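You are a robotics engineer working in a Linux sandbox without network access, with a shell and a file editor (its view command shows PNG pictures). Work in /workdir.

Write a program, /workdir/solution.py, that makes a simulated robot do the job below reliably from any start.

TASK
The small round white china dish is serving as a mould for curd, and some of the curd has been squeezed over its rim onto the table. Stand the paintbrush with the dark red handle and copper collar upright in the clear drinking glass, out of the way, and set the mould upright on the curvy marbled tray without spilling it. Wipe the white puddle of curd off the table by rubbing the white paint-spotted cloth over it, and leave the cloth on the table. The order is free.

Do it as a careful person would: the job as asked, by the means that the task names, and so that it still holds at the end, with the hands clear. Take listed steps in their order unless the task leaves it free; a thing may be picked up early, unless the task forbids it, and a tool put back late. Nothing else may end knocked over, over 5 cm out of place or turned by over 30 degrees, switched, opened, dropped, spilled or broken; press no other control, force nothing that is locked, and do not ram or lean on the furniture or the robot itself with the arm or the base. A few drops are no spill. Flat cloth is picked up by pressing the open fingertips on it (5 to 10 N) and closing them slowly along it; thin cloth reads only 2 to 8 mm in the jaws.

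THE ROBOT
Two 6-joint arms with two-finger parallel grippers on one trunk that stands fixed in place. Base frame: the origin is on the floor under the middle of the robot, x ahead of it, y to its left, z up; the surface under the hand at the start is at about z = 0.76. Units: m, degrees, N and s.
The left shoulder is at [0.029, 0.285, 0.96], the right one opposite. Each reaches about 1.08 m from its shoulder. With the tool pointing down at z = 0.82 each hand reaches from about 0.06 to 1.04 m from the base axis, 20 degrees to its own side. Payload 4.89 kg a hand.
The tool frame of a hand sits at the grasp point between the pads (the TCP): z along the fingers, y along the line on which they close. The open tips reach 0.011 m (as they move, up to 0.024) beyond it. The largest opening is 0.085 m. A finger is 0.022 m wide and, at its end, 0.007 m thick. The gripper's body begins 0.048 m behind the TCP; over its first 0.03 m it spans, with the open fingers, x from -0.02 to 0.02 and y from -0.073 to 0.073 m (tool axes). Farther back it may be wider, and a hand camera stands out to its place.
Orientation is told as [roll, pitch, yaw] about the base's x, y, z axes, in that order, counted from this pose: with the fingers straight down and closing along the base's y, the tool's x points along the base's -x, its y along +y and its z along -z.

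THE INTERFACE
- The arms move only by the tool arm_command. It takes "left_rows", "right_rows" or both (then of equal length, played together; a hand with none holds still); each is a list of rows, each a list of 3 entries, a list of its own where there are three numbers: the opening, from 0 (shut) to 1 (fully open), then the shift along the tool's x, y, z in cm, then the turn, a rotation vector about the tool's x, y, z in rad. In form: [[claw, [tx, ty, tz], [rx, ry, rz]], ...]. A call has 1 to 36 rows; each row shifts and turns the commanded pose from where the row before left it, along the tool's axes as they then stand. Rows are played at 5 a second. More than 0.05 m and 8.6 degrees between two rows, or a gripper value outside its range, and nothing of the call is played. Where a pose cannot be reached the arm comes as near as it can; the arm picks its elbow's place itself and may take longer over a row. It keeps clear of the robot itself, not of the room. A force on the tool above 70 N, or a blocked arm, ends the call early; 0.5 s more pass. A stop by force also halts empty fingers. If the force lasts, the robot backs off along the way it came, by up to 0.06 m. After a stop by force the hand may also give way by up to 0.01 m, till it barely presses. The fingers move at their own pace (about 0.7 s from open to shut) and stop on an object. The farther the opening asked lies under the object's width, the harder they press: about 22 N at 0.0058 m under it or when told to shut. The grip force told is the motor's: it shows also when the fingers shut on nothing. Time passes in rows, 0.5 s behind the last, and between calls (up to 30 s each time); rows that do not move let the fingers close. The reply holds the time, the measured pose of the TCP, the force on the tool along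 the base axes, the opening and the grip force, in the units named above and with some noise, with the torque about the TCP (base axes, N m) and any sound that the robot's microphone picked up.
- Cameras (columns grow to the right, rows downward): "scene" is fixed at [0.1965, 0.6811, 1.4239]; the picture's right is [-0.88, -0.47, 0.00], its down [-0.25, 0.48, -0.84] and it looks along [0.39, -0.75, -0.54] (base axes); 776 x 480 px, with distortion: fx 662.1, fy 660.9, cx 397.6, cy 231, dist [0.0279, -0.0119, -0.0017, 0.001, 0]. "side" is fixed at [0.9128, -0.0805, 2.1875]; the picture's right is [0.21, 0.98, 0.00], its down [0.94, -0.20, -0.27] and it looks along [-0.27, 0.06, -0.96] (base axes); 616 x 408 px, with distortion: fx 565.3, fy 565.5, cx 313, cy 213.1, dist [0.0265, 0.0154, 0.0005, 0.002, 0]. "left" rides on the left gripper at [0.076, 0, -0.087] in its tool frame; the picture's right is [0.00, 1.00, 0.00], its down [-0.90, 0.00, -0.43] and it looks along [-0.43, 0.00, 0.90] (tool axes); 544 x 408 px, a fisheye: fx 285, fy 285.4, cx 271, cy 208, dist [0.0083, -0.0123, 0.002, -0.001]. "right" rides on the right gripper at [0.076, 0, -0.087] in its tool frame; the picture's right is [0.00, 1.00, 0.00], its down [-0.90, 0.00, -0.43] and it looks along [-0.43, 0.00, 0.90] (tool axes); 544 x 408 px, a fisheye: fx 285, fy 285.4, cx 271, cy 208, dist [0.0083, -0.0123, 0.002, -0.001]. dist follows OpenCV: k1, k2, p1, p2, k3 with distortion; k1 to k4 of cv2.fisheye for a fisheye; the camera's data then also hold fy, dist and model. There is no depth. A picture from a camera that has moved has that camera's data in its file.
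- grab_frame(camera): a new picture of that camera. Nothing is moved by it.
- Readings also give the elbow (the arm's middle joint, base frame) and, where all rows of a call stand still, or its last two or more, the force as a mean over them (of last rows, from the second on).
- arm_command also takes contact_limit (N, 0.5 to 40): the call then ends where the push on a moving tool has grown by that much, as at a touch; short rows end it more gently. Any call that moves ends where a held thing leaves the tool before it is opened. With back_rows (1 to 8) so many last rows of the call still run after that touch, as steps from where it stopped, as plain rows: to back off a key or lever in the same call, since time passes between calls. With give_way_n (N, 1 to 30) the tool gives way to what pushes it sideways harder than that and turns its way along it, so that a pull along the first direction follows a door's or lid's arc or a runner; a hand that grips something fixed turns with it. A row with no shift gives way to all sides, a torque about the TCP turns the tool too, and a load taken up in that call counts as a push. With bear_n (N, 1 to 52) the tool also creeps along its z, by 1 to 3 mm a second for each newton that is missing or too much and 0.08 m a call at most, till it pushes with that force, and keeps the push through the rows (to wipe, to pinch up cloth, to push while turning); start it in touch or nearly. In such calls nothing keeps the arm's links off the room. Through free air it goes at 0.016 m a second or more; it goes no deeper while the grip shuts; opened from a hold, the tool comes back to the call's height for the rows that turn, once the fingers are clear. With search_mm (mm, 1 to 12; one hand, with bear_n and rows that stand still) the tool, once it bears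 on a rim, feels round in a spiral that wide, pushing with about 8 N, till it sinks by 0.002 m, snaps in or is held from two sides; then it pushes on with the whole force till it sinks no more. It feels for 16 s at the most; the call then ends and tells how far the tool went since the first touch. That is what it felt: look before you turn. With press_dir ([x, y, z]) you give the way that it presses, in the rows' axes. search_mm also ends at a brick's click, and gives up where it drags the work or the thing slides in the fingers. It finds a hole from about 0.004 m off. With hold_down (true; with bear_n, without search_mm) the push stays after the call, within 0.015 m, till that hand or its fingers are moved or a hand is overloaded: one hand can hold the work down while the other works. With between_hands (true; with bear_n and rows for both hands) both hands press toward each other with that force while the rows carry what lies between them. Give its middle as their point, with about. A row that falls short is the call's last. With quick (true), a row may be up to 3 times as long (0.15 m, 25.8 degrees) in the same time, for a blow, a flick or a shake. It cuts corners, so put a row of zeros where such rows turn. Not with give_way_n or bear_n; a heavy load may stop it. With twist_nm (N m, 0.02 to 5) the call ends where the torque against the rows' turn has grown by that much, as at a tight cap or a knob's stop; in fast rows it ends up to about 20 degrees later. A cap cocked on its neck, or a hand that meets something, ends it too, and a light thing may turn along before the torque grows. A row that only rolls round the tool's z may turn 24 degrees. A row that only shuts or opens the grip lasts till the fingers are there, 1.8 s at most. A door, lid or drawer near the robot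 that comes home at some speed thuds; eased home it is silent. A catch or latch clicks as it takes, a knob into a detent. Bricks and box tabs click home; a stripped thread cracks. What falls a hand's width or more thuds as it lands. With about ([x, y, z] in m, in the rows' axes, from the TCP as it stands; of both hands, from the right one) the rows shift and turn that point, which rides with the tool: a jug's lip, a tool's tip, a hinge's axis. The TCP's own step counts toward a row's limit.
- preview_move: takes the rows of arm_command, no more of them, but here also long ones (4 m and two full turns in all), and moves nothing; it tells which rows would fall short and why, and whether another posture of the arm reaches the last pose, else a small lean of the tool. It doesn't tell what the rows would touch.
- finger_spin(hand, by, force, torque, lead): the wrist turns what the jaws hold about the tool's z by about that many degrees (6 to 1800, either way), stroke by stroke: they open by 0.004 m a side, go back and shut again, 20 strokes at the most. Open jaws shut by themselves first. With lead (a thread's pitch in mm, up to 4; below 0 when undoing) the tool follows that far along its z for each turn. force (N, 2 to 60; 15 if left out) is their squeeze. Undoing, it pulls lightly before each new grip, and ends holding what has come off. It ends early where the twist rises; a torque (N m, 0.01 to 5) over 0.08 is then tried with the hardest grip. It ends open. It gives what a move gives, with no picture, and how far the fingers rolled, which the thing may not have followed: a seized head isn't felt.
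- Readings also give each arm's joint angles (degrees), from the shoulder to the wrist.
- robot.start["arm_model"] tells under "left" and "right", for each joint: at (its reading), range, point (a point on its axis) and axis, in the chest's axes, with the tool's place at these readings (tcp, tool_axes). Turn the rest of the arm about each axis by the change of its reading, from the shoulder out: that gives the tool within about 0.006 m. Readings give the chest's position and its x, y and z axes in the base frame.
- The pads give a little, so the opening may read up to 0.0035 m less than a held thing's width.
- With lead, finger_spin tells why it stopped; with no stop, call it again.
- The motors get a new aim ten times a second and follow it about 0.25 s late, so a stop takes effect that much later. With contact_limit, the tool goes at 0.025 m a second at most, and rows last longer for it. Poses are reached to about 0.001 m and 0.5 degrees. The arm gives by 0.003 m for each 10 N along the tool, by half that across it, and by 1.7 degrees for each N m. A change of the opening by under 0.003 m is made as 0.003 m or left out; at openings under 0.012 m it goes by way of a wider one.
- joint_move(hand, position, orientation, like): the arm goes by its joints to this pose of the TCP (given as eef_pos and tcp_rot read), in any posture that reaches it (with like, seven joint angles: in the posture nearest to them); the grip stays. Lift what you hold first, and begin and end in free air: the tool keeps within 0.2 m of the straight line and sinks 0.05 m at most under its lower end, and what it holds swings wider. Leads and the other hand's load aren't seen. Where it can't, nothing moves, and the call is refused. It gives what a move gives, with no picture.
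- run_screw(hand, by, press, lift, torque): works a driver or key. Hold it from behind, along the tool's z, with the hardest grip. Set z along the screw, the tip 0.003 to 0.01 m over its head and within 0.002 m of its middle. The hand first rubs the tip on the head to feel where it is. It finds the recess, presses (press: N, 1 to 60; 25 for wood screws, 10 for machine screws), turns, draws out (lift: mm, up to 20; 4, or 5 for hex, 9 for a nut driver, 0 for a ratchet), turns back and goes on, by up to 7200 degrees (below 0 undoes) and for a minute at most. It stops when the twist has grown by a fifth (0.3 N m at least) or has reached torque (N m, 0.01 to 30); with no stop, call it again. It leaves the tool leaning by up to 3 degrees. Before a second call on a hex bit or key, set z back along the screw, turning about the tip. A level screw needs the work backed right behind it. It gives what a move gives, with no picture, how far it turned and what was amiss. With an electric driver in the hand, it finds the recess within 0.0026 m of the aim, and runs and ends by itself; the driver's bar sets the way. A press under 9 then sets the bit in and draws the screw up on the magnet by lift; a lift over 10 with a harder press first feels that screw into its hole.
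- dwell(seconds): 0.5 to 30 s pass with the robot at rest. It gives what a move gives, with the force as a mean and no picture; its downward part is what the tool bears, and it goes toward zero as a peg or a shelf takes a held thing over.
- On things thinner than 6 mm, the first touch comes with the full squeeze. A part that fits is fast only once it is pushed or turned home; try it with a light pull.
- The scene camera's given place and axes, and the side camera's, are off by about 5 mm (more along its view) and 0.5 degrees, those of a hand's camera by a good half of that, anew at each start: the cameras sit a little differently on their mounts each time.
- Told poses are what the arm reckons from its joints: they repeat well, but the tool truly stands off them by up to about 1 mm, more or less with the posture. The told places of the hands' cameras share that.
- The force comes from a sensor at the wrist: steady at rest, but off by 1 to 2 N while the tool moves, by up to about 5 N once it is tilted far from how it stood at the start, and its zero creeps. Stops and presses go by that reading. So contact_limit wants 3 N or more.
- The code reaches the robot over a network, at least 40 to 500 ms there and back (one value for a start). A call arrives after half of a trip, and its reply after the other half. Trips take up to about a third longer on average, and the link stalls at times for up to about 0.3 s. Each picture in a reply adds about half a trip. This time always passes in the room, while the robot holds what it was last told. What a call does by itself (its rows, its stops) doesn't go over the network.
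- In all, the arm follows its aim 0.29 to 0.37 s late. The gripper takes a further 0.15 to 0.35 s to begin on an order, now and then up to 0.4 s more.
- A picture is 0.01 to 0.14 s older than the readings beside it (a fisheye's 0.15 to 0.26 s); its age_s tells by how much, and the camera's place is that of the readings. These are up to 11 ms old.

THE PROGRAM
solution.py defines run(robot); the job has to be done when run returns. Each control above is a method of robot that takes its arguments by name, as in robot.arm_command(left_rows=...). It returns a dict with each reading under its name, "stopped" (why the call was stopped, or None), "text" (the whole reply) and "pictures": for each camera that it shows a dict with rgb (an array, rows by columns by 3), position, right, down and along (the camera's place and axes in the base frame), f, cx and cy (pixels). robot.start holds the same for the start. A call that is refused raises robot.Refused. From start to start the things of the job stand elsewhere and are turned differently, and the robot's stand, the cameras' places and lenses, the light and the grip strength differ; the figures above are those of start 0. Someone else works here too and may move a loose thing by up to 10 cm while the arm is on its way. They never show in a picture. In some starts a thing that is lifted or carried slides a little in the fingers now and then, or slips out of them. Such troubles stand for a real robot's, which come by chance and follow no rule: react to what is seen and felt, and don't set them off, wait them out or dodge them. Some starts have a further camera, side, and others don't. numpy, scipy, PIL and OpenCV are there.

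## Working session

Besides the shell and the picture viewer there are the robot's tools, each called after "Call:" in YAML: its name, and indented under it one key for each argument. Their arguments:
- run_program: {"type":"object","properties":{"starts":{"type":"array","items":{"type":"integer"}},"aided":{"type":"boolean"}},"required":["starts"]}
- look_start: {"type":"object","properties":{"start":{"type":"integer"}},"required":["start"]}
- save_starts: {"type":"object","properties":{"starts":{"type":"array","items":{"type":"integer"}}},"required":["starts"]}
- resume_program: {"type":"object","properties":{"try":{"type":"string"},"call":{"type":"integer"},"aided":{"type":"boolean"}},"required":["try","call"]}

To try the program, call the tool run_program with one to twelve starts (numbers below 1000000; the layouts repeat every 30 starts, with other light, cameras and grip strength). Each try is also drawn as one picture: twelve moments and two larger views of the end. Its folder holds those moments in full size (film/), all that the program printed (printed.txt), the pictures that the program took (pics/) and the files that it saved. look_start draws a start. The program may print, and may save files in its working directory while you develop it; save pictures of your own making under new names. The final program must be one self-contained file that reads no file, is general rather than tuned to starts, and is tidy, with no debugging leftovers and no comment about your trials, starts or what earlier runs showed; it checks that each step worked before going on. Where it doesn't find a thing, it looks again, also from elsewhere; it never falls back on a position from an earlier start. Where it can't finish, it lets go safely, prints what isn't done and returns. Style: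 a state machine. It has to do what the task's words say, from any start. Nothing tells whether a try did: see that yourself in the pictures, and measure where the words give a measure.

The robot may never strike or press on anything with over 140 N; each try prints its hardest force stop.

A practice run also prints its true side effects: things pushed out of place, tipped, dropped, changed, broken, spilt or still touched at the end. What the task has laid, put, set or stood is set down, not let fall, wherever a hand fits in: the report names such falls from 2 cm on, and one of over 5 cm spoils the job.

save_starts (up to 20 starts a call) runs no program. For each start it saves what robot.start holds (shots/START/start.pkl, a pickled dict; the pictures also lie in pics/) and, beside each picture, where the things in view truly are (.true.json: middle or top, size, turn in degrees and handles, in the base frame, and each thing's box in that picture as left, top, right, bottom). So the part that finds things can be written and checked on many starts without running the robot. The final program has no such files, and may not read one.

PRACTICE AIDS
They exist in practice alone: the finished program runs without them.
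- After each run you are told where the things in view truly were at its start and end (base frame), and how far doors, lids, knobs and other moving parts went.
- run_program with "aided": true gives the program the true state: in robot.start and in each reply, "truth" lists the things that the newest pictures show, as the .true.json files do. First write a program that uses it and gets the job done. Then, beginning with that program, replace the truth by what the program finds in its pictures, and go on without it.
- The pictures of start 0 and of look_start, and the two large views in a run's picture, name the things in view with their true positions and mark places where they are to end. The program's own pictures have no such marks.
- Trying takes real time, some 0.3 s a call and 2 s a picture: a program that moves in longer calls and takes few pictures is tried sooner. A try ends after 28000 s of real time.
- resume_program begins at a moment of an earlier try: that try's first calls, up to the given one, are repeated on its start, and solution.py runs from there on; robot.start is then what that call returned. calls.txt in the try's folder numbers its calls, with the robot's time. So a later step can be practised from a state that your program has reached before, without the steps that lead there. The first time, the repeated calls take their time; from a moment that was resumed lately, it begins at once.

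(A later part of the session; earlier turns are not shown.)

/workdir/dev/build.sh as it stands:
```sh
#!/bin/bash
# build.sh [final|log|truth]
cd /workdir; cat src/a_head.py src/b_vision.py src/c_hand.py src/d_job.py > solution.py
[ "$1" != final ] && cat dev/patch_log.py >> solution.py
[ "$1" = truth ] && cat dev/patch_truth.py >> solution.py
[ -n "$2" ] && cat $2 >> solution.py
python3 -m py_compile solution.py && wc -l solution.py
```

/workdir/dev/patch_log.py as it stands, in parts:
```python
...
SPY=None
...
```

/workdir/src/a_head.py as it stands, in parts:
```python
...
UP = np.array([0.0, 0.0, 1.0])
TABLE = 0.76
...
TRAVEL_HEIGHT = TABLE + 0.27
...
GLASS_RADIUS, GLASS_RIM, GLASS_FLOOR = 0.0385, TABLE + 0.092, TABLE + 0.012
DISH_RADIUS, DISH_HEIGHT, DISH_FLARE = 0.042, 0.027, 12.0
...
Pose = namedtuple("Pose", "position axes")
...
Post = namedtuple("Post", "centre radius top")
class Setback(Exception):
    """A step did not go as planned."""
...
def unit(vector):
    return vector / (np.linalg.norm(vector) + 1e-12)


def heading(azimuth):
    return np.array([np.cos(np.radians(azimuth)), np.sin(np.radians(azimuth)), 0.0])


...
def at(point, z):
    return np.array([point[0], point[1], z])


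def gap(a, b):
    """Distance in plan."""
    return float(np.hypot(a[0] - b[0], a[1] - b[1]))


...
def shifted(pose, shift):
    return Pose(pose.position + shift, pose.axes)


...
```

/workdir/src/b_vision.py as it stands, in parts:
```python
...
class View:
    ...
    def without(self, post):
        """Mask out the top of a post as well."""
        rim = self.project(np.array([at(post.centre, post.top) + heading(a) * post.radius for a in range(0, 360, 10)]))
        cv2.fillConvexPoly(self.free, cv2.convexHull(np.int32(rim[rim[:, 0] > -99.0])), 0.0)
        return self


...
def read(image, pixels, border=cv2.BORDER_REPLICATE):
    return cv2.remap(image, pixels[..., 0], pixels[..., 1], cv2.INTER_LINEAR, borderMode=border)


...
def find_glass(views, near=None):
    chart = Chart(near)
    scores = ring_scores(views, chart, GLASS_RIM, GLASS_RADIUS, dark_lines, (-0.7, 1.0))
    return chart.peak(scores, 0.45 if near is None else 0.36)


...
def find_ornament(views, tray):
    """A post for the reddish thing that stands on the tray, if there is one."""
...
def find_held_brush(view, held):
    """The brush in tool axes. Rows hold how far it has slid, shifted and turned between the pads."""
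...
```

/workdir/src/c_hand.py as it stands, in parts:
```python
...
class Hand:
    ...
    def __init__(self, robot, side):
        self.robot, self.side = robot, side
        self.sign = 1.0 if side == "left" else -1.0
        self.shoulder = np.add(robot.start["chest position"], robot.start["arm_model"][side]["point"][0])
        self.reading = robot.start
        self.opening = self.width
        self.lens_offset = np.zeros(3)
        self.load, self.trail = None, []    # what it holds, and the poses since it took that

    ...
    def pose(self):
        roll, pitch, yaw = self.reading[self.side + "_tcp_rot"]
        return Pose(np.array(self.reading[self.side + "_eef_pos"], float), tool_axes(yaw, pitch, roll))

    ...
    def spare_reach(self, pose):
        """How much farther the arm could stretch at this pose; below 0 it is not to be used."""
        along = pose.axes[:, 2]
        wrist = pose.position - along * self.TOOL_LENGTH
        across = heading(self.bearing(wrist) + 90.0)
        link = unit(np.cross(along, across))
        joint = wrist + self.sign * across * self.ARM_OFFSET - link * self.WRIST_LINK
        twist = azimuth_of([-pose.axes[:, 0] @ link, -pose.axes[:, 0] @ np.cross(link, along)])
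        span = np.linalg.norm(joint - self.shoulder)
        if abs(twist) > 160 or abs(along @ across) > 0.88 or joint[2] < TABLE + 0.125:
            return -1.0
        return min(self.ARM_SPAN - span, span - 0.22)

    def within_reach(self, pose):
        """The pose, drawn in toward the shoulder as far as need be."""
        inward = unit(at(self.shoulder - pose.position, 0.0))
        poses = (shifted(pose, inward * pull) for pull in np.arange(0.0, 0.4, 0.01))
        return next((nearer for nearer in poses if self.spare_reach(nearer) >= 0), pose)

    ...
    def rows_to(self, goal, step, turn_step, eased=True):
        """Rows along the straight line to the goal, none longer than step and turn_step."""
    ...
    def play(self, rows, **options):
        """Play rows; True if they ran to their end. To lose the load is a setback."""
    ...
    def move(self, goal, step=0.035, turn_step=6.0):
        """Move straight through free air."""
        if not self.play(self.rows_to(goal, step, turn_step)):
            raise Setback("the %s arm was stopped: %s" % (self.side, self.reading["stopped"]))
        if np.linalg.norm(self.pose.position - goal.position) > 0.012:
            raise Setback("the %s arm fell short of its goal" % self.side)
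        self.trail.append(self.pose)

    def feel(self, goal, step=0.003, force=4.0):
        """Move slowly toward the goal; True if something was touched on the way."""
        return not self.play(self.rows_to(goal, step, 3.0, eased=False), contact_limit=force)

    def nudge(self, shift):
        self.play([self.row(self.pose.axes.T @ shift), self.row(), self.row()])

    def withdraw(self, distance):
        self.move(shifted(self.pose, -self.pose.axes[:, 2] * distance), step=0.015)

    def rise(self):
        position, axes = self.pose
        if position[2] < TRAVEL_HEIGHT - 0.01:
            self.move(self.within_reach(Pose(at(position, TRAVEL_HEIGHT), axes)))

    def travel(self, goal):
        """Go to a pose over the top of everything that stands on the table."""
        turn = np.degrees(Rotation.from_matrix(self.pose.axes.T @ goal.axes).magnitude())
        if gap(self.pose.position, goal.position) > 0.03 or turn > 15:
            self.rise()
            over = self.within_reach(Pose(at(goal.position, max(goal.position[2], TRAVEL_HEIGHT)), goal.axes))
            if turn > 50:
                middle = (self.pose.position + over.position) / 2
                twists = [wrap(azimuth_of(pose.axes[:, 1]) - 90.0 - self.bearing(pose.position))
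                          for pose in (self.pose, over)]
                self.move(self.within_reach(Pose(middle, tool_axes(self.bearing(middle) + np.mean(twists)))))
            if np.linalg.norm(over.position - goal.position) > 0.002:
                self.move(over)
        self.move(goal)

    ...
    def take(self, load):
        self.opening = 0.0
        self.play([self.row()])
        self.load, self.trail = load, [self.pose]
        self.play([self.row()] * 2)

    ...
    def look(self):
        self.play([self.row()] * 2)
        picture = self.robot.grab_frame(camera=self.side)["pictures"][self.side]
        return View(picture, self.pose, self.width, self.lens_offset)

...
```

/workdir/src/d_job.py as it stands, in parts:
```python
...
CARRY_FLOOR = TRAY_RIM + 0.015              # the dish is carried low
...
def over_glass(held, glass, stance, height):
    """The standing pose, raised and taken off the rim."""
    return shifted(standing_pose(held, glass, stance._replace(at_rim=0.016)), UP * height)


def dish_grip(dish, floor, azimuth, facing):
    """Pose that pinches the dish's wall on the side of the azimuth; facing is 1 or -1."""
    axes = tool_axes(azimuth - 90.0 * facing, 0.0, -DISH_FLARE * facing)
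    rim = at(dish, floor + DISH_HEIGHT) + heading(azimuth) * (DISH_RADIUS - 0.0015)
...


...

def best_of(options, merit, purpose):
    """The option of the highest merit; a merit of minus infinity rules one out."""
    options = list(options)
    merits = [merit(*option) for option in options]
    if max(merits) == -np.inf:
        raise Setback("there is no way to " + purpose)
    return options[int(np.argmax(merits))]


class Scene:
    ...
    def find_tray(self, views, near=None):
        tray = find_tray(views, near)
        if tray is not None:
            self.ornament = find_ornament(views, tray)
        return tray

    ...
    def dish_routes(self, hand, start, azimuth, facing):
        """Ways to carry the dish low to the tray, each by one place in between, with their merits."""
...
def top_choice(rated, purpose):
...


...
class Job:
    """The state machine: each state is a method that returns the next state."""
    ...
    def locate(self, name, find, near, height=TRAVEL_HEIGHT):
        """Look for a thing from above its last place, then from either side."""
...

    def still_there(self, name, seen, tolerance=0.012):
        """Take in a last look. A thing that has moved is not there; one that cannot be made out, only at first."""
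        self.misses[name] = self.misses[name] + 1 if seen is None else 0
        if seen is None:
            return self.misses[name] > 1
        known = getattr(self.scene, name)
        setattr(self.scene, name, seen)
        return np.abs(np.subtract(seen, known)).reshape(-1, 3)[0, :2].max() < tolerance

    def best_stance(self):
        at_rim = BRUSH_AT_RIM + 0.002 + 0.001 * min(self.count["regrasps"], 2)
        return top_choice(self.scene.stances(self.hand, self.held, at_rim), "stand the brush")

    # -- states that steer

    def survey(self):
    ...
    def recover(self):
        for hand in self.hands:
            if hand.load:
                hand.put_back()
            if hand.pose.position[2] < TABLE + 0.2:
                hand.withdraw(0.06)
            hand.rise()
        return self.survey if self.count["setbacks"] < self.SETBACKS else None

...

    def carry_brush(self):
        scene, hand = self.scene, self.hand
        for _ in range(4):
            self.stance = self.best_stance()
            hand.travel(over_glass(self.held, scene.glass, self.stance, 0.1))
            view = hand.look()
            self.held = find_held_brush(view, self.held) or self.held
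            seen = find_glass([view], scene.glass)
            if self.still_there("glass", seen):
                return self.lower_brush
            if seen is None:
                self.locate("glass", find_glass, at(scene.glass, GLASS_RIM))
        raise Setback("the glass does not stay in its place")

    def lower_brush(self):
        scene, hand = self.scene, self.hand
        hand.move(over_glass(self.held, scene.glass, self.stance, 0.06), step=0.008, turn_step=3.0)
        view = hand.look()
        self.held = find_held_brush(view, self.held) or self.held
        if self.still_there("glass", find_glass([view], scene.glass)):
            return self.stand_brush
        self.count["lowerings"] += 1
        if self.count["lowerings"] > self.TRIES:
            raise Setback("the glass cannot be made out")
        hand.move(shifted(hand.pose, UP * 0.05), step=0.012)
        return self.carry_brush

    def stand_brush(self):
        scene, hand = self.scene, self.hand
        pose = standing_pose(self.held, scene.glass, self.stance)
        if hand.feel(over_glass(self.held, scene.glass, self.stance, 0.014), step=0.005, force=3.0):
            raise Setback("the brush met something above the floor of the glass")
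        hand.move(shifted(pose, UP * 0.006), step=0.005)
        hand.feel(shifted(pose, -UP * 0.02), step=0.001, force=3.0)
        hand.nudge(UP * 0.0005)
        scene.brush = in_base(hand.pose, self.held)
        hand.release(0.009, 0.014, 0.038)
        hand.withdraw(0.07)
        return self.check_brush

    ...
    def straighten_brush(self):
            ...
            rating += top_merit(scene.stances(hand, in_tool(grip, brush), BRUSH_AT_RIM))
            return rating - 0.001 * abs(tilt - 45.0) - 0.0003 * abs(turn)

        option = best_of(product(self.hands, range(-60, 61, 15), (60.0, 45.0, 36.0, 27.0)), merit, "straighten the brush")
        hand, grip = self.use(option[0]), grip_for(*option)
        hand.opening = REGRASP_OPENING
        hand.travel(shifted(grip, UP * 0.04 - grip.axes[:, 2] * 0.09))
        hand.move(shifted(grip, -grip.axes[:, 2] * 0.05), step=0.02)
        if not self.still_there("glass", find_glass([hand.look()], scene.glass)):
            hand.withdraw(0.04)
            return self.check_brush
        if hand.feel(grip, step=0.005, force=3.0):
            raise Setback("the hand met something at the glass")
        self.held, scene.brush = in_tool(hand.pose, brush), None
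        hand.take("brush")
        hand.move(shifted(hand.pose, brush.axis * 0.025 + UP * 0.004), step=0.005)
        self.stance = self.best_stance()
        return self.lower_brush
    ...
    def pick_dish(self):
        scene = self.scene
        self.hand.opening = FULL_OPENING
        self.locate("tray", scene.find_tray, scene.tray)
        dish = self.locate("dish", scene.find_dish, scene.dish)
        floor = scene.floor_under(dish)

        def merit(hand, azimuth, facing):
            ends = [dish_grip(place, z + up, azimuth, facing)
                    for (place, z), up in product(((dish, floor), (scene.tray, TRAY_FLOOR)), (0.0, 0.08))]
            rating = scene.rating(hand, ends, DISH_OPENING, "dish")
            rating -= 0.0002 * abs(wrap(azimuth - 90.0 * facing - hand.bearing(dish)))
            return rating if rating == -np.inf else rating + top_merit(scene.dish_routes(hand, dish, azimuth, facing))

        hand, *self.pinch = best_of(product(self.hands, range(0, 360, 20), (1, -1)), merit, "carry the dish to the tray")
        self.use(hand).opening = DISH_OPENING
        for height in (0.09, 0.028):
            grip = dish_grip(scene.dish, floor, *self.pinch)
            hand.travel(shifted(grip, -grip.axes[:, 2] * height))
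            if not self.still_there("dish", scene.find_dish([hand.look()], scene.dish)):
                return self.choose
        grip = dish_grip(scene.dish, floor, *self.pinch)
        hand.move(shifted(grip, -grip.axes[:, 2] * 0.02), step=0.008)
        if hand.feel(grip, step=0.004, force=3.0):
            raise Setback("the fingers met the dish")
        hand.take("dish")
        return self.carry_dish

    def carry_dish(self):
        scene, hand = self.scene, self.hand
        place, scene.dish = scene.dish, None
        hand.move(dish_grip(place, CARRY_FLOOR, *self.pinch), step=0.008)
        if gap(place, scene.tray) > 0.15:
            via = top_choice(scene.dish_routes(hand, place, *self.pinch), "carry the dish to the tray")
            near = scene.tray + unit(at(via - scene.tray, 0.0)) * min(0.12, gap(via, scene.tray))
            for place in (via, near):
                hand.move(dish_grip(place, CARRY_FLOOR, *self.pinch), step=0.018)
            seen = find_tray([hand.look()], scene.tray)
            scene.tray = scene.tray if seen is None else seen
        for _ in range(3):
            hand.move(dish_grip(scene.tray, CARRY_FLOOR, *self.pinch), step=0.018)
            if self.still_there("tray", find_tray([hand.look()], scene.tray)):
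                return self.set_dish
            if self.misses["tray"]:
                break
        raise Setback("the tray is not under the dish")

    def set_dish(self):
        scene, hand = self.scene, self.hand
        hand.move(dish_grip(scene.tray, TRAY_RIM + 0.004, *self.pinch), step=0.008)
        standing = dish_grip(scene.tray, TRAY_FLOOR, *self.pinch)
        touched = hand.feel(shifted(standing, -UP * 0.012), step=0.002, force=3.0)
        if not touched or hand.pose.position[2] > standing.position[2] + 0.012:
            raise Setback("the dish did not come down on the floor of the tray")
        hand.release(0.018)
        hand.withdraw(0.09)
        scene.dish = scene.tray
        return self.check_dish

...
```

```bash
cd /workdir; cat runs/015_start71/printed.txt; awk '/stand_brush|straighten|lower_brush|check_brush|SEE (standing|held|glass)/' runs/015_start71/trace.txt | grep -v -E "/look [lr]|EXTRA|check_brush" | sed -E 's/ F\[[^]]*\]//; s/ q\[[^]]*\]//; s/ (di|tr|cl)\[[^]]*\][0-9]*//g; s/stopped in row.*changed by as much[^|]*/STOP/' | cut -c1-190 | grep -v -E "travel|withdraw" | sed -n '3,125p'
```

```text
scenario ['lean', [0, 90, 180]]
The brush stands in the glass, but leans by 38 degrees
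   SEE held_brush err[ 0 -3  1] lean 90/90 d[-0.  0. -0.] s0.856
   SEE held_brush err[-1 -1 -1] lean 7/7 d[-0. -0. -0.] s0.832
   SEE glass err[-2  1] s0.668
45 lower_brush/move l n8  t87 [0.806, -0.2324, 0.9578] [0.1, -37.9, -54.9] w0.0076 g32  | br[0.809,-0.235,0.921]7 gl[0.819,-0.249,0.806]0
47 lower_brush/look LOOK left | br[0.809,-0.235,0.921]7 gl[0.819,-0.249,0.806]0
   SEE held_brush err[ 0 -2 -1] lean 5/7 d[-3.  1.  2.] s0.822
   SEE glass err[-2  1] s0.527
48 stand_brush/feel l n10 {'contact_limit': 3.0} t92 [0.8055, -0.2319, 0.912] [-0.5, -36.5, -54.0] w0.0076 g32  | br[0.808,-0.235,0.875]8 gl[0.819,-0.249,0.806]0
49 stand_brush/move l n6  t94 [0.8145, -0.2448, 0.9039] [-0.5, -36.5, -54.0] w0.0076 g32  | br[0.817,-0.247,0.867]8 gl[0.819,-0.249,0.806]0
50 stand_brush/feel l n27 {'contact_limit': 3.0} t97 [0.8144, -0.2447, 0.897] [-0.5, -36.5, -54.0] w0.0076 g32 STOP| br[0.817,-0.247,0.86]8 gl[0.819,-0.249,0.806]0
51 stand_brush/nudge l n3  t98 [0.8143, -0.2447, 0.897] [-0.5, -36.5, -54.0] w0.0076 g32  | br[0.817,-0.247,0.86]8 gl[0.819,-0.249,0.806]0
52 stand_brush/release l n4  t100 [0.8144, -0.2446, 0.897] [-0.1, -36.4, -54.7] w0.0094 g0  | br[0.834,-0.268,0.842]39 gl[0.819,-0.249,0.806]0
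53 stand_brush/release l n4  t102 [0.8144, -0.2445, 0.897] [-0.1, -36.4, -54.7] w0.0140 g0  | br[0.834,-0.268,0.842]39 gl[0.819,-0.249,0.806]0
54 stand_brush/release l n4  t104 [0.8144, -0.2446, 0.897] [-0.1, -36.4, -54.7] w0.0382 g0  | br[0.834,-0.268,0.842]39 gl[0.819,-0.249,0.806]0
   SEE glass err[-4 -1] s0.661
   SEE standing_brush err[-3  0 -2] lean 40/39 s0.622
69 straighten_brush/move r n6  t139 [0.8227, -0.3163, 0.9177] [33.9, -16.3, -15.0] w0.0425 g0  | br[0.834,-0.268,0.842]39 gl[0.819,-0.249,0.806]0
71 straighten_brush/look LOOK right | br[0.834,-0.268,0.842]39 gl[0.819,-0.249,0.806]0
   SEE glass err[-1 -2] s0.658
72 straighten_brush/feel r n10 {'contact_limit': 3.0} t144 [0.8413, -0.2934, 0.8773] [33.9, -16.3, -15.0] w0.0425 g0  | br[0.834,-0.268,0.842]39 gl[0.819,-0.249,0.806]0
73 straighten_brush/take r n1  t146 [0.8411, -0.2931, 0.8781] [33.9, -16.4, -15.0] w0.0079 g32  | br[0.834,-0.27,0.843]39 gl[0.82,-0.25,0.806]1
74 straighten_brush/take r n2  t147 [0.8411, -0.2931, 0.8781] [33.9, -16.4, -15.0] w0.0079 g32  | br[0.834,-0.27,0.843]39 gl[0.82,-0.25,0.806]1
75 straighten_brush/move r n8  t149 [0.8504, -0.3055, 0.9008] [33.9, -16.3, -15.0] w0.0076 g32  | br[0.843,-0.282,0.865]40 gl[0.82,-0.25,0.806]0
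76 lower_brush/move r n15  t153 [0.8087, -0.2423, 0.9643] [9.3, -44.7, -0.9] w0.0076 g32  | br[0.818,-0.236,0.923]7 gl[0.82,-0.25,0.806]0
78 lower_brush/look LOOK right | br[0.818,-0.236,0.923]7 gl[0.82,-0.25,0.806]0
   SEE held_brush err[-1 -1 -2] lean 6/7 d[-4. -1.  1.] s0.852
   SEE glass err[-2  0] s0.631
79 stand_brush/feel r n10 {'contact_limit': 3.0} t158 [0.8093, -0.2415, 0.9167] [10.5, -43.3, -1.2] w0.0076 g32  | br[0.818,-0.235,0.875]7 gl[0.82,-0.25,0.806]0
80 stand_brush/move r n6  t160 [0.8101, -0.2568, 0.9094] [9.9, -43.0, -1.3] w0.0076 g32  | br[0.818,-0.251,0.868]7 gl[0.82,-0.25,0.806]0
81 stand_brush/feel r n27 {'contact_limit': 3.0} t163 [0.8102, -0.2569, 0.9018] [9.9, -43.1, -1.4] w0.0076 g31 STOP| br[0.818,-0.251,0.86]7 gl[0.82,-0.25,0.806]0
82 stand_brush/nudge r n3  t164 [0.8102, -0.2569, 0.9018] [9.9, -43.0, -1.3] w0.0076 g32  | br[0.818,-0.251,0.86]7 gl[0.82,-0.25,0.806]0
83 stand_brush/release r n4  t166 [0.8102, -0.2569, 0.9018] [9.9, -43.0, -1.3] w0.0094 g0  | br[0.819,-0.251,0.86]8 gl[0.82,-0.25,0.806]0
84 stand_brush/release r n4  t168 [0.8102, -0.2569, 0.9018] [9.9, -43.0, -1.3] w0.0144 g0  | br[0.819,-0.253,0.86]9 gl[0.82,-0.25,0.806]0
85 stand_brush/release r n4  t170 [0.8102, -0.2569, 0.9018] [9.9, -43.0, -1.3] w0.0385 g0  | br[0.819,-0.261,0.859]14 gl[0.82,-0.25,0.806]0
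   SEE glass err[-2 -1] s0.709
   SEE standing_brush err[ -4 -11   3] lean 34/38 s0.566
99 straighten_brush/move l n6  t202 [0.7315, -0.2385, 0.9062] [49.0, -43.6, -99.4] w0.0418 g0  | br[0.797,-0.259,0.843]38 gl[0.82,-0.25,0.806]0
101 straighten_brush/look LOOK left | br[0.797,-0.259,0.843]38 gl[0.82,-0.25,0.806]0
   SEE glass None s0.195
   SEE glass err[-4  1] s0.632
   SEE standing_brush err[-6 -4  1] lean 36/38 s0.579
114 straighten_brush/move l n6  t231 [0.7211, -0.2463, 0.8999] [52.2, -45.1, -87.7] w0.0425 g0  | br[0.797,-0.259,0.843]38 gl[0.82,-0.25,0.806]0
116 straighten_brush/look LOOK left | br[0.797,-0.259,0.843]38 gl[0.82,-0.25,0.806]0
   SEE glass None s0.167
117 straighten_brush/feel l n10 {'contact_limit': 3.0} t235 [0.7617, -0.2663, 0.8786] [52.8, -44.9, -87.7] w0.0425 g0  | br[0.797,-0.259,0.843]38 gl[0.82,-0.25,0.806]0
118 straighten_brush/take l n1  t237 [0.762, -0.2657, 0.88] [53.2, -44.9, -87.9] w0.0079 g32  | br[0.796,-0.26,0.843]38 gl[0.819,-0.25,0.806]0
119 straighten_brush/take l n2  t238 [0.762, -0.2657, 0.88] [53.2, -44.9, -87.9] w0.0079 g32  | br[0.796,-0.26,0.843]38 gl[0.819,-0.25,0.806]0
120 straighten_brush/move l n8  t241 [0.7482, -0.2712, 0.9025] [52.8, -44.9, -87.7] w0.0079 g31  | br[0.782,-0.266,0.865]37 gl[0.817,-0.251,0.806]0
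121 lower_brush/move l n14  t244 [0.8158, -0.2507, 0.9631] [1.0, -52.0, -55.2] w0.0079 g32  | br[0.827,-0.261,0.915]4 gl[0.817,-0.251,0.806]0
123 lower_brush/look LOOK left | br[0.827,-0.261,0.915]4 gl[0.817,-0.251,0.806]0
   SEE held_brush err[-3  1 -2] lean 6/4 d[8. 4. 1.] s0.785
   SEE glass err[-1  1] s0.463
124 stand_brush/feel l n8 {'contact_limit': 3.0} t249 [0.8174, -0.2499, 0.9236] [-3.1, -53.8, -52.5] w0.0079 g32  | br[0.827,-0.263,0.876]6 gl[0.817,-0.251,0.806]0
125 stand_brush/move l n6  t251 [0.8073, -0.2377, 0.9153] [-3.1, -53.8, -52.1] w0.0076 g32  | br[0.817,-0.251,0.868]6 gl[0.817,-0.251,0.806]0
126 stand_brush/feel l n27 {'contact_limit': 3.0} t254 [0.8069, -0.2375, 0.9076] [-3.1, -54.0, -52.1] w0.0076 g32 STOP| br[0.817,-0.251,0.86]6 gl[0.817,-0.251,0.806]0
127 stand_brush/nudge l n3  t255 [0.8069, -0.2376, 0.9076] [-3.0, -54.0, -52.1] w0.0076 g32  | br[0.817,-0.251,0.86]6 gl[0.817,-0.251,0.806]0
128 stand_brush/release l n4  t257 [0.8069, -0.2376, 0.9076] [-3.1, -54.0, -52.1] w0.0079 g0  | br[0.807,-0.235,0.857]18 gl[0.817,-0.251,0.806]0
129 stand_brush/release l n4  t259 [0.8069, -0.2376, 0.9076] [-3.1, -54.0, -52.1] w0.0140 g0  | br[0.807,-0.235,0.857]18 gl[0.817,-0.251,0.806]0
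130 stand_brush/release l n4  t261 [0.8069, -0.2376, 0.9076] [-3.0, -54.0, -52.1] w0.0382 g0  | br[0.807,-0.235,0.857]18 gl[0.817,-0.251,0.806]0
   SEE glass err[-3  1] s0.646
   SEE standing_brush err[-3  1  1] lean 38/39 s0.395
144 straighten_brush/move l n6  t292 [0.7339, -0.2099, 0.9018] [-50.9, -38.5, 60.9] w0.0425 g0  | br[0.803,-0.232,0.842]39 gl[0.817,-0.251,0.806]0
146 straighten_brush/look LOOK left | br[0.803,-0.232,0.842]39 gl[0.817,-0.251,0.806]0
   SEE glass None s0.221
   SEE glass err[-3  0] s0.669
   SEE standing_brush err[ 2 12  3] lean 36/39 s0.520
160 straighten_brush/move l n6  t325 [0.7323, -0.2096, 0.9009] [-52.2, -47.3, 64.5] w0.0425 g0  | br[0.803,-0.232,0.842]39 gl[0.817,-0.251,0.806]0
162 straighten_brush/look LOOK left | br[0.803,-0.232,0.842]39 gl[0.817,-0.251,0.806]0
   SEE glass None s0.160
163 straighten_brush/feel l n11 {'contact_limit': 3.0} t330 [0.7783, -0.2064, 0.8793] [-52.2, -47.8, 64.6] w0.0425 g0  | br[0.803,-0.232,0.842]39 gl[0.817,-0.251,0.806]0
164 straighten_brush/take l n1  t331 [0.7782, -0.207, 0.8839] [-54.0, -47.2, 65.8] w0.0076 g31  | br[0.801,-0.228,0.844]37 gl[0.816,-0.249,0.806]0
165 straighten_brush/take l n2  t332 [0.7782, -0.207, 0.8839] [-54.0, -47.2, 65.8] w0.0076 g32  | br[0.801,-0.228,0.844]37 gl[0.816,-0.249,0.806]0
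166 straighten_brush/move l n8  t335 [0.7674, -0.1968, 0.9042] [-52.2, -47.8, 64.6] w0.0076 g32  | br[0.79,-0.216,0.863]34 gl[0.814,-0.246,0.806]0
167 lower_brush/move l n22  t340 [0.8151, -0.2277, 0.9644] [-8.3, -44.8, -18.9] w0.0076 g32  | br[0.813,-0.231,0.914]9 gl[0.814,-0.246,0.806]0
169 lower_brush/look LOOK left | br[0.813,-0.231,0.914]9 gl[0.814,-0.246,0.806]0
   SEE held_brush err[0 0 7] lean 13/9 d[ 16.  -0. -20.] s0.732
   SEE glass err[-3  0] s0.611
170 stand_brush/feel l n10 {'contact_limit': 3.0} t345 [0.8124, -0.2234, 0.9177] [-9.4, -56.0, -16.7] w0.0076 g32  | br[0.819,-0.231,0.868]7 gl[0.814,-0.246,0.806]0
171 stand_brush/move l n7  t347 [0.8204, -0.2058, 0.91] [-9.7, -55.9, -16.5] w0.0076 g32  | br[0.827,-0.213,0.861]8 gl[0.814,-0.244,0.806]0
172 stand_brush/feel l n27 {'contact_limit': 3.0} t349 [0.8202, -0.2057, 0.9097] [-9.5, -56.0, -16.6] w0.0076 g31 STOP| br[0.827,-0.213,0.86]8 gl[0.814,-0.244,0.806]0
173 stand_brush/nudge l n3  t350 [0.8201, -0.2058, 0.9097] [-9.4, -55.9, -16.7] w0.0076 g32  | br[0.827,-0.213,0.86]8 gl[0.814,-0.244,0.806]0
174 stand_brush/release l n4  t352 [0.8207, -0.2048, 0.9096] [-9.4, -55.9, -16.7] w0.0101 g0  | br[0.815,-0.211,0.856]21 gl[0.814,-0.244,0.806]0
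175 stand_brush/release l n4  t354 [0.8207, -0.2048, 0.9096] [-9.4, -55.9, -16.7] w0.0140 g0  | br[0.815,-0.211,0.856]21 gl[0.814,-0.244,0.806]0
176 stand_brush/release l n4  t356 [0.8207, -0.2048, 0.9096] [-9.4, -55.9, -16.7] w0.0382 g0  | br[0.815,-0.211,0.856]21 gl[0.814,-0.244,0.806]0
   SEE glass err[-3  1] s0.697
   SEE standing_brush err[-4 -2 -1] lean 38/38 s0.550
189 straighten_brush/move l n6  t382 [0.7558, -0.1631, 0.8979] [50.1, -48.3, -129.3] w0.0421 g0  | br[0.795,-0.229,0.843]38 gl[0.814,-0.244,0.806]0
191 straighten_brush/look LOOK left | br[0.795,-0.229,0.843]38 gl[0.814,-0.244,0.806]0
   SEE glass None s0.145
   SEE glass err[-3  1] s0.681
   SEE standing_brush err[-4 -2 -1] lean 38/38 s0.557
   SEE glass err[-3  1] s0.709
   SEE standing_brush err[-1  2  0] lean 38/38 s0.529
```

```bash
cd /workdir; python3 - <<'E'
def sub(p,a,b):
    s=open(p).read(); assert s.count(a)==1,(p,a,s.count(a)); open(p,'w').write(s.replace(a,b))
c='src/c_hand.py'; d='src/d_job.py'
sub(c,'''        self.reading = robot.start
        self.opening''','''        self.other_arm = self.shoulder * [1, -1, 1] + [0.1, self.sign * 0.1, 0.0]   # where that rises when parked
        self.reading = robot.start
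        self.opening''')
sub(c,'''        return min(self.ARM_SPAN - span, span - 0.22)
''','''        return min(self.ARM_SPAN - span, span - 0.22, gap(wrist, self.other_arm) - 0.175)
''')
sub(c,'''        """How much farther the arm could stretch at this pose; below 0 it is not to be used."""''','''        """How far this pose is from the limits of the arm's range; below 0 it is not to be used."""''')
sub(c,'''            raise Setback("the %s arm was stopped: %s" % (self.side, self.reading["stopped"]))
        if np.linalg.norm(self.pose.position - goal.position) > 0.012:
            raise Setback("the %s arm fell short of its goal" % self.side)
        self.trail.append(self.pose)

    def feel(self, goal, step=0.003, force=4.0):
        """Move slowly toward the goal; True if something was touched on the way."""
        return not self.play(self.rows_to(goal, step, 3.0, eased=False), contact_limit=force)
''','''            raise Setback("the %s arm was stopped: %s" % (self.side, self.reading["stopped"]))
        self.check_arrival(goal)
        self.trail.append(self.pose)

    def feel(self, goal, step=0.003, force=4.0):
        """Move slowly toward the goal; True if something was touched on the way."""
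        touched = not self.play(self.rows_to(goal, step, 3.0, eased=False), contact_limit=force)
        if not touched:
            self.check_arrival(goal)
        return touched

    def check_arrival(self, goal):
        if np.linalg.norm(self.pose.position - goal.position) > 0.012:
            raise Setback("the %s arm fell short of its goal" % self.side)
''')
sub(c,'''    def travel(self, goal):''','''    def get_clear(self):
        """Back out and up as far as that goes."""
        if self.pose.position[2] < TABLE + 0.2:
            self.play(self.rows_to(shifted(self.pose, -self.pose.axes[:, 2] * 0.06), 0.015, 6.0))
        position, axes = self.pose
        self.play(self.rows_to(self.within_reach(Pose(at(position, max(position[2], TRAVEL_HEIGHT)), axes)), 0.02, 6.0))

    def travel(self, goal):''')
sub(d,'''            if hand.pose.position[2] < TABLE + 0.2:
                hand.withdraw(0.06)
            hand.rise()
        return self.survey''','''            hand.get_clear()
        return self.survey''')
sub(d,'''    def still_there(self, name, seen, tolerance=0.012):
        """Take in a last look. A thing that has moved is not there; one that cannot be made out, only at first."""
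        self.misses[name] = self.misses[name] + 1 if seen is None else 0
        if seen is None:
            return self.misses[name] > 1
        known = getattr(self.scene, name)
        setattr(self.scene, name, seen)
        return np.abs(np.subtract(seen, known)).reshape(-1, 3)[0, :2].max() < tolerance
''','''    def still_there(self, name, seen, tolerance=0.012):
        """Take in a last look. A thing that has moved is not there; one that cannot be made out, only at first."""
        self.misses[name] = self.misses[name] + 1 if seen is None else 0
        if seen is None:
            return self.misses[name] > 1
        known = getattr(self.scene, name)
        setattr(self.scene, name, seen)
        return not elsewhere(seen, known, tolerance)

    def again(self, step):
        """Count a repeat of a step that may not go on for ever."""
        self.count[step] += 1
        if self.count[step] % 5 == 0:
            raise Setback("no headway with " + step)
''')
sub(d,'''def best_of(options''','''def elsewhere(seen, known, tolerance=0.012):
    """A thing is seen, but away from its known place; of a brush, the foot counts."""
    return seen is not None and gap(np.ravel(seen), np.ravel(known)) > tolerance


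def best_of(options''')
s=open(d).read()
a=s.index('    def carry_brush(self):'); b=s.index('    def stand_brush(self):')
s=s[:a]+'''    def carry_brush(self):
        scene, hand = self.scene, self.hand
        self.stance = self.best_stance()
        hand.travel(over_glass(self.held, scene.glass, self.stance, 0.1))
        view = hand.look()
        self.held = find_held_brush(view, self.held) or self.held
        seen = find_glass([view], scene.glass)
        if self.still_there("glass", seen):
            return self.lower_brush
        self.again("reaching the glass")
        if seen is None:
            self.locate("glass", find_glass, at(scene.glass, GLASS_RIM))
        return self.carry_brush

    def lower_brush(self):
        scene, hand = self.scene, self.hand
        for _ in range(3):
            hand.move(over_glass(self.held, scene.glass, self.stance, 0.06), step=0.008, turn_step=3.0)
            view, expected = hand.look(), self.held
            self.held = find_held_brush(view, expected) or expected
            if np.linalg.norm(self.held.foot - expected.foot) < 0.005:
                break
        if self.still_there("glass", find_glass([view], scene.glass)):
            return self.stand_brush
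        self.again("reaching the glass")
        hand.move(shifted(hand.pose, UP * 0.05), step=0.012)
        return self.carry_brush

'''+s[b:]
a=s.index('        hand.take("dish")'); b=s.index('    def set_dish(self):')
s=s[:a]+'''        hand.take("dish")
        hand.move(dish_grip(scene.dish, CARRY_FLOOR, *self.pinch), step=0.008)
        scene.dish = None
        return self.carry_dish

    def carry_dish(self):
        """Look at the tray from short of it and from over it; if it has moved, plan the way anew."""
        scene, hand = self.scene, self.hand
        start = hand.pose.position - dish_grip(np.zeros(2), CARRY_FLOOR, *self.pinch).position
        via = top_choice(scene.dish_routes(hand, start, *self.pinch), "carry the dish to the tray")
        hand.move(dish_grip(via, CARRY_FLOOR, *self.pinch), step=0.018)
        for place in (scene.tray + unit(at(via - scene.tray, 0.0)) * min(0.12, gap(via, scene.tray)), scene.tray):
            hand.move(dish_grip(place, CARRY_FLOOR, *self.pinch), step=0.018)
            view = hand.look().without(Post(place, DISH_RADIUS + 0.006, CARRY_FLOOR + DISH_HEIGHT))
            seen = scene.find_tray([view], scene.tray)
            if elsewhere(seen, scene.tray, 0.015):
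                scene.tray = seen
                self.again("reaching the tray")
                return self.carry_dish
        return self.set_dish

'''+s[b:]
open(d,'w').write(s)
sub(d,'''            self.ornament = find_ornament(views, tray)''','''            self.ornament = find_ornament(views, tray) or self.ornament''')
sub(d,'''        if not self.still_there("glass", find_glass([hand.look()], scene.glass)):
            hand.withdraw(0.04)''','''        if elsewhere(find_glass([hand.look()], scene.glass), scene.glass):
            hand.withdraw(0.04)''')
E
cat > /tmp/p.py <<'E'

# experiment: lean and tangential error of the stand
import random
EXP=[6,0]
_sp=standing_pose
def standing_pose(held,glass,stance):
    if EXP[1]==0 or stance.at_rim<0.02: return _sp(held,glass,stance)
    p=_sp(held,glass,stance); toward=heading(stance.azimuth+stance.side)
    R=Rotation.from_rotvec(toward*np.radians(EXP[1])).as_matrix(); c=at(glass,GLASS_RIM)+toward*stance.at_rim
    return Pose(c+R@(p.position-c),R@p.axes)
_stance=Job.best_stance
PLAN=[]
def best_stance(self):
    st=_stance(self); EXP[:]=PLAN[min(self.count['regrasps'],len(PLAN)-1)]
    return st._replace(lean=EXP[0],at_rim=0.0345) if st.lean==6 else st
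Job.best_stance=best_stance
_check=Job.check_brush
def check_brush(self):
    r=_check(self); print('stand',EXP,self.stance.side,'->',SPY.T['dark red round brush']['tilt'],end='; ')
    return r
Job.check_brush=check_brush
UPRIGHT=0; Job.REGRASPS=8; Job.TRIES=30
_init=Job.__init__
def init(self,robot):
    _init(self,robot); self.done|={'dish','puddle'}; self.count['reviews']=1
    PLAN[:]=[(l,t) for l in (6,10,14) for t in (0,3,-5)]; random.Random(int(robot.start['left_eef_pos'][0]*1e4)).shuffle(PLAN)
Job.__init__=init
E
dev/build.sh log /tmp/p.py
```

```text
1375 solution.py
```

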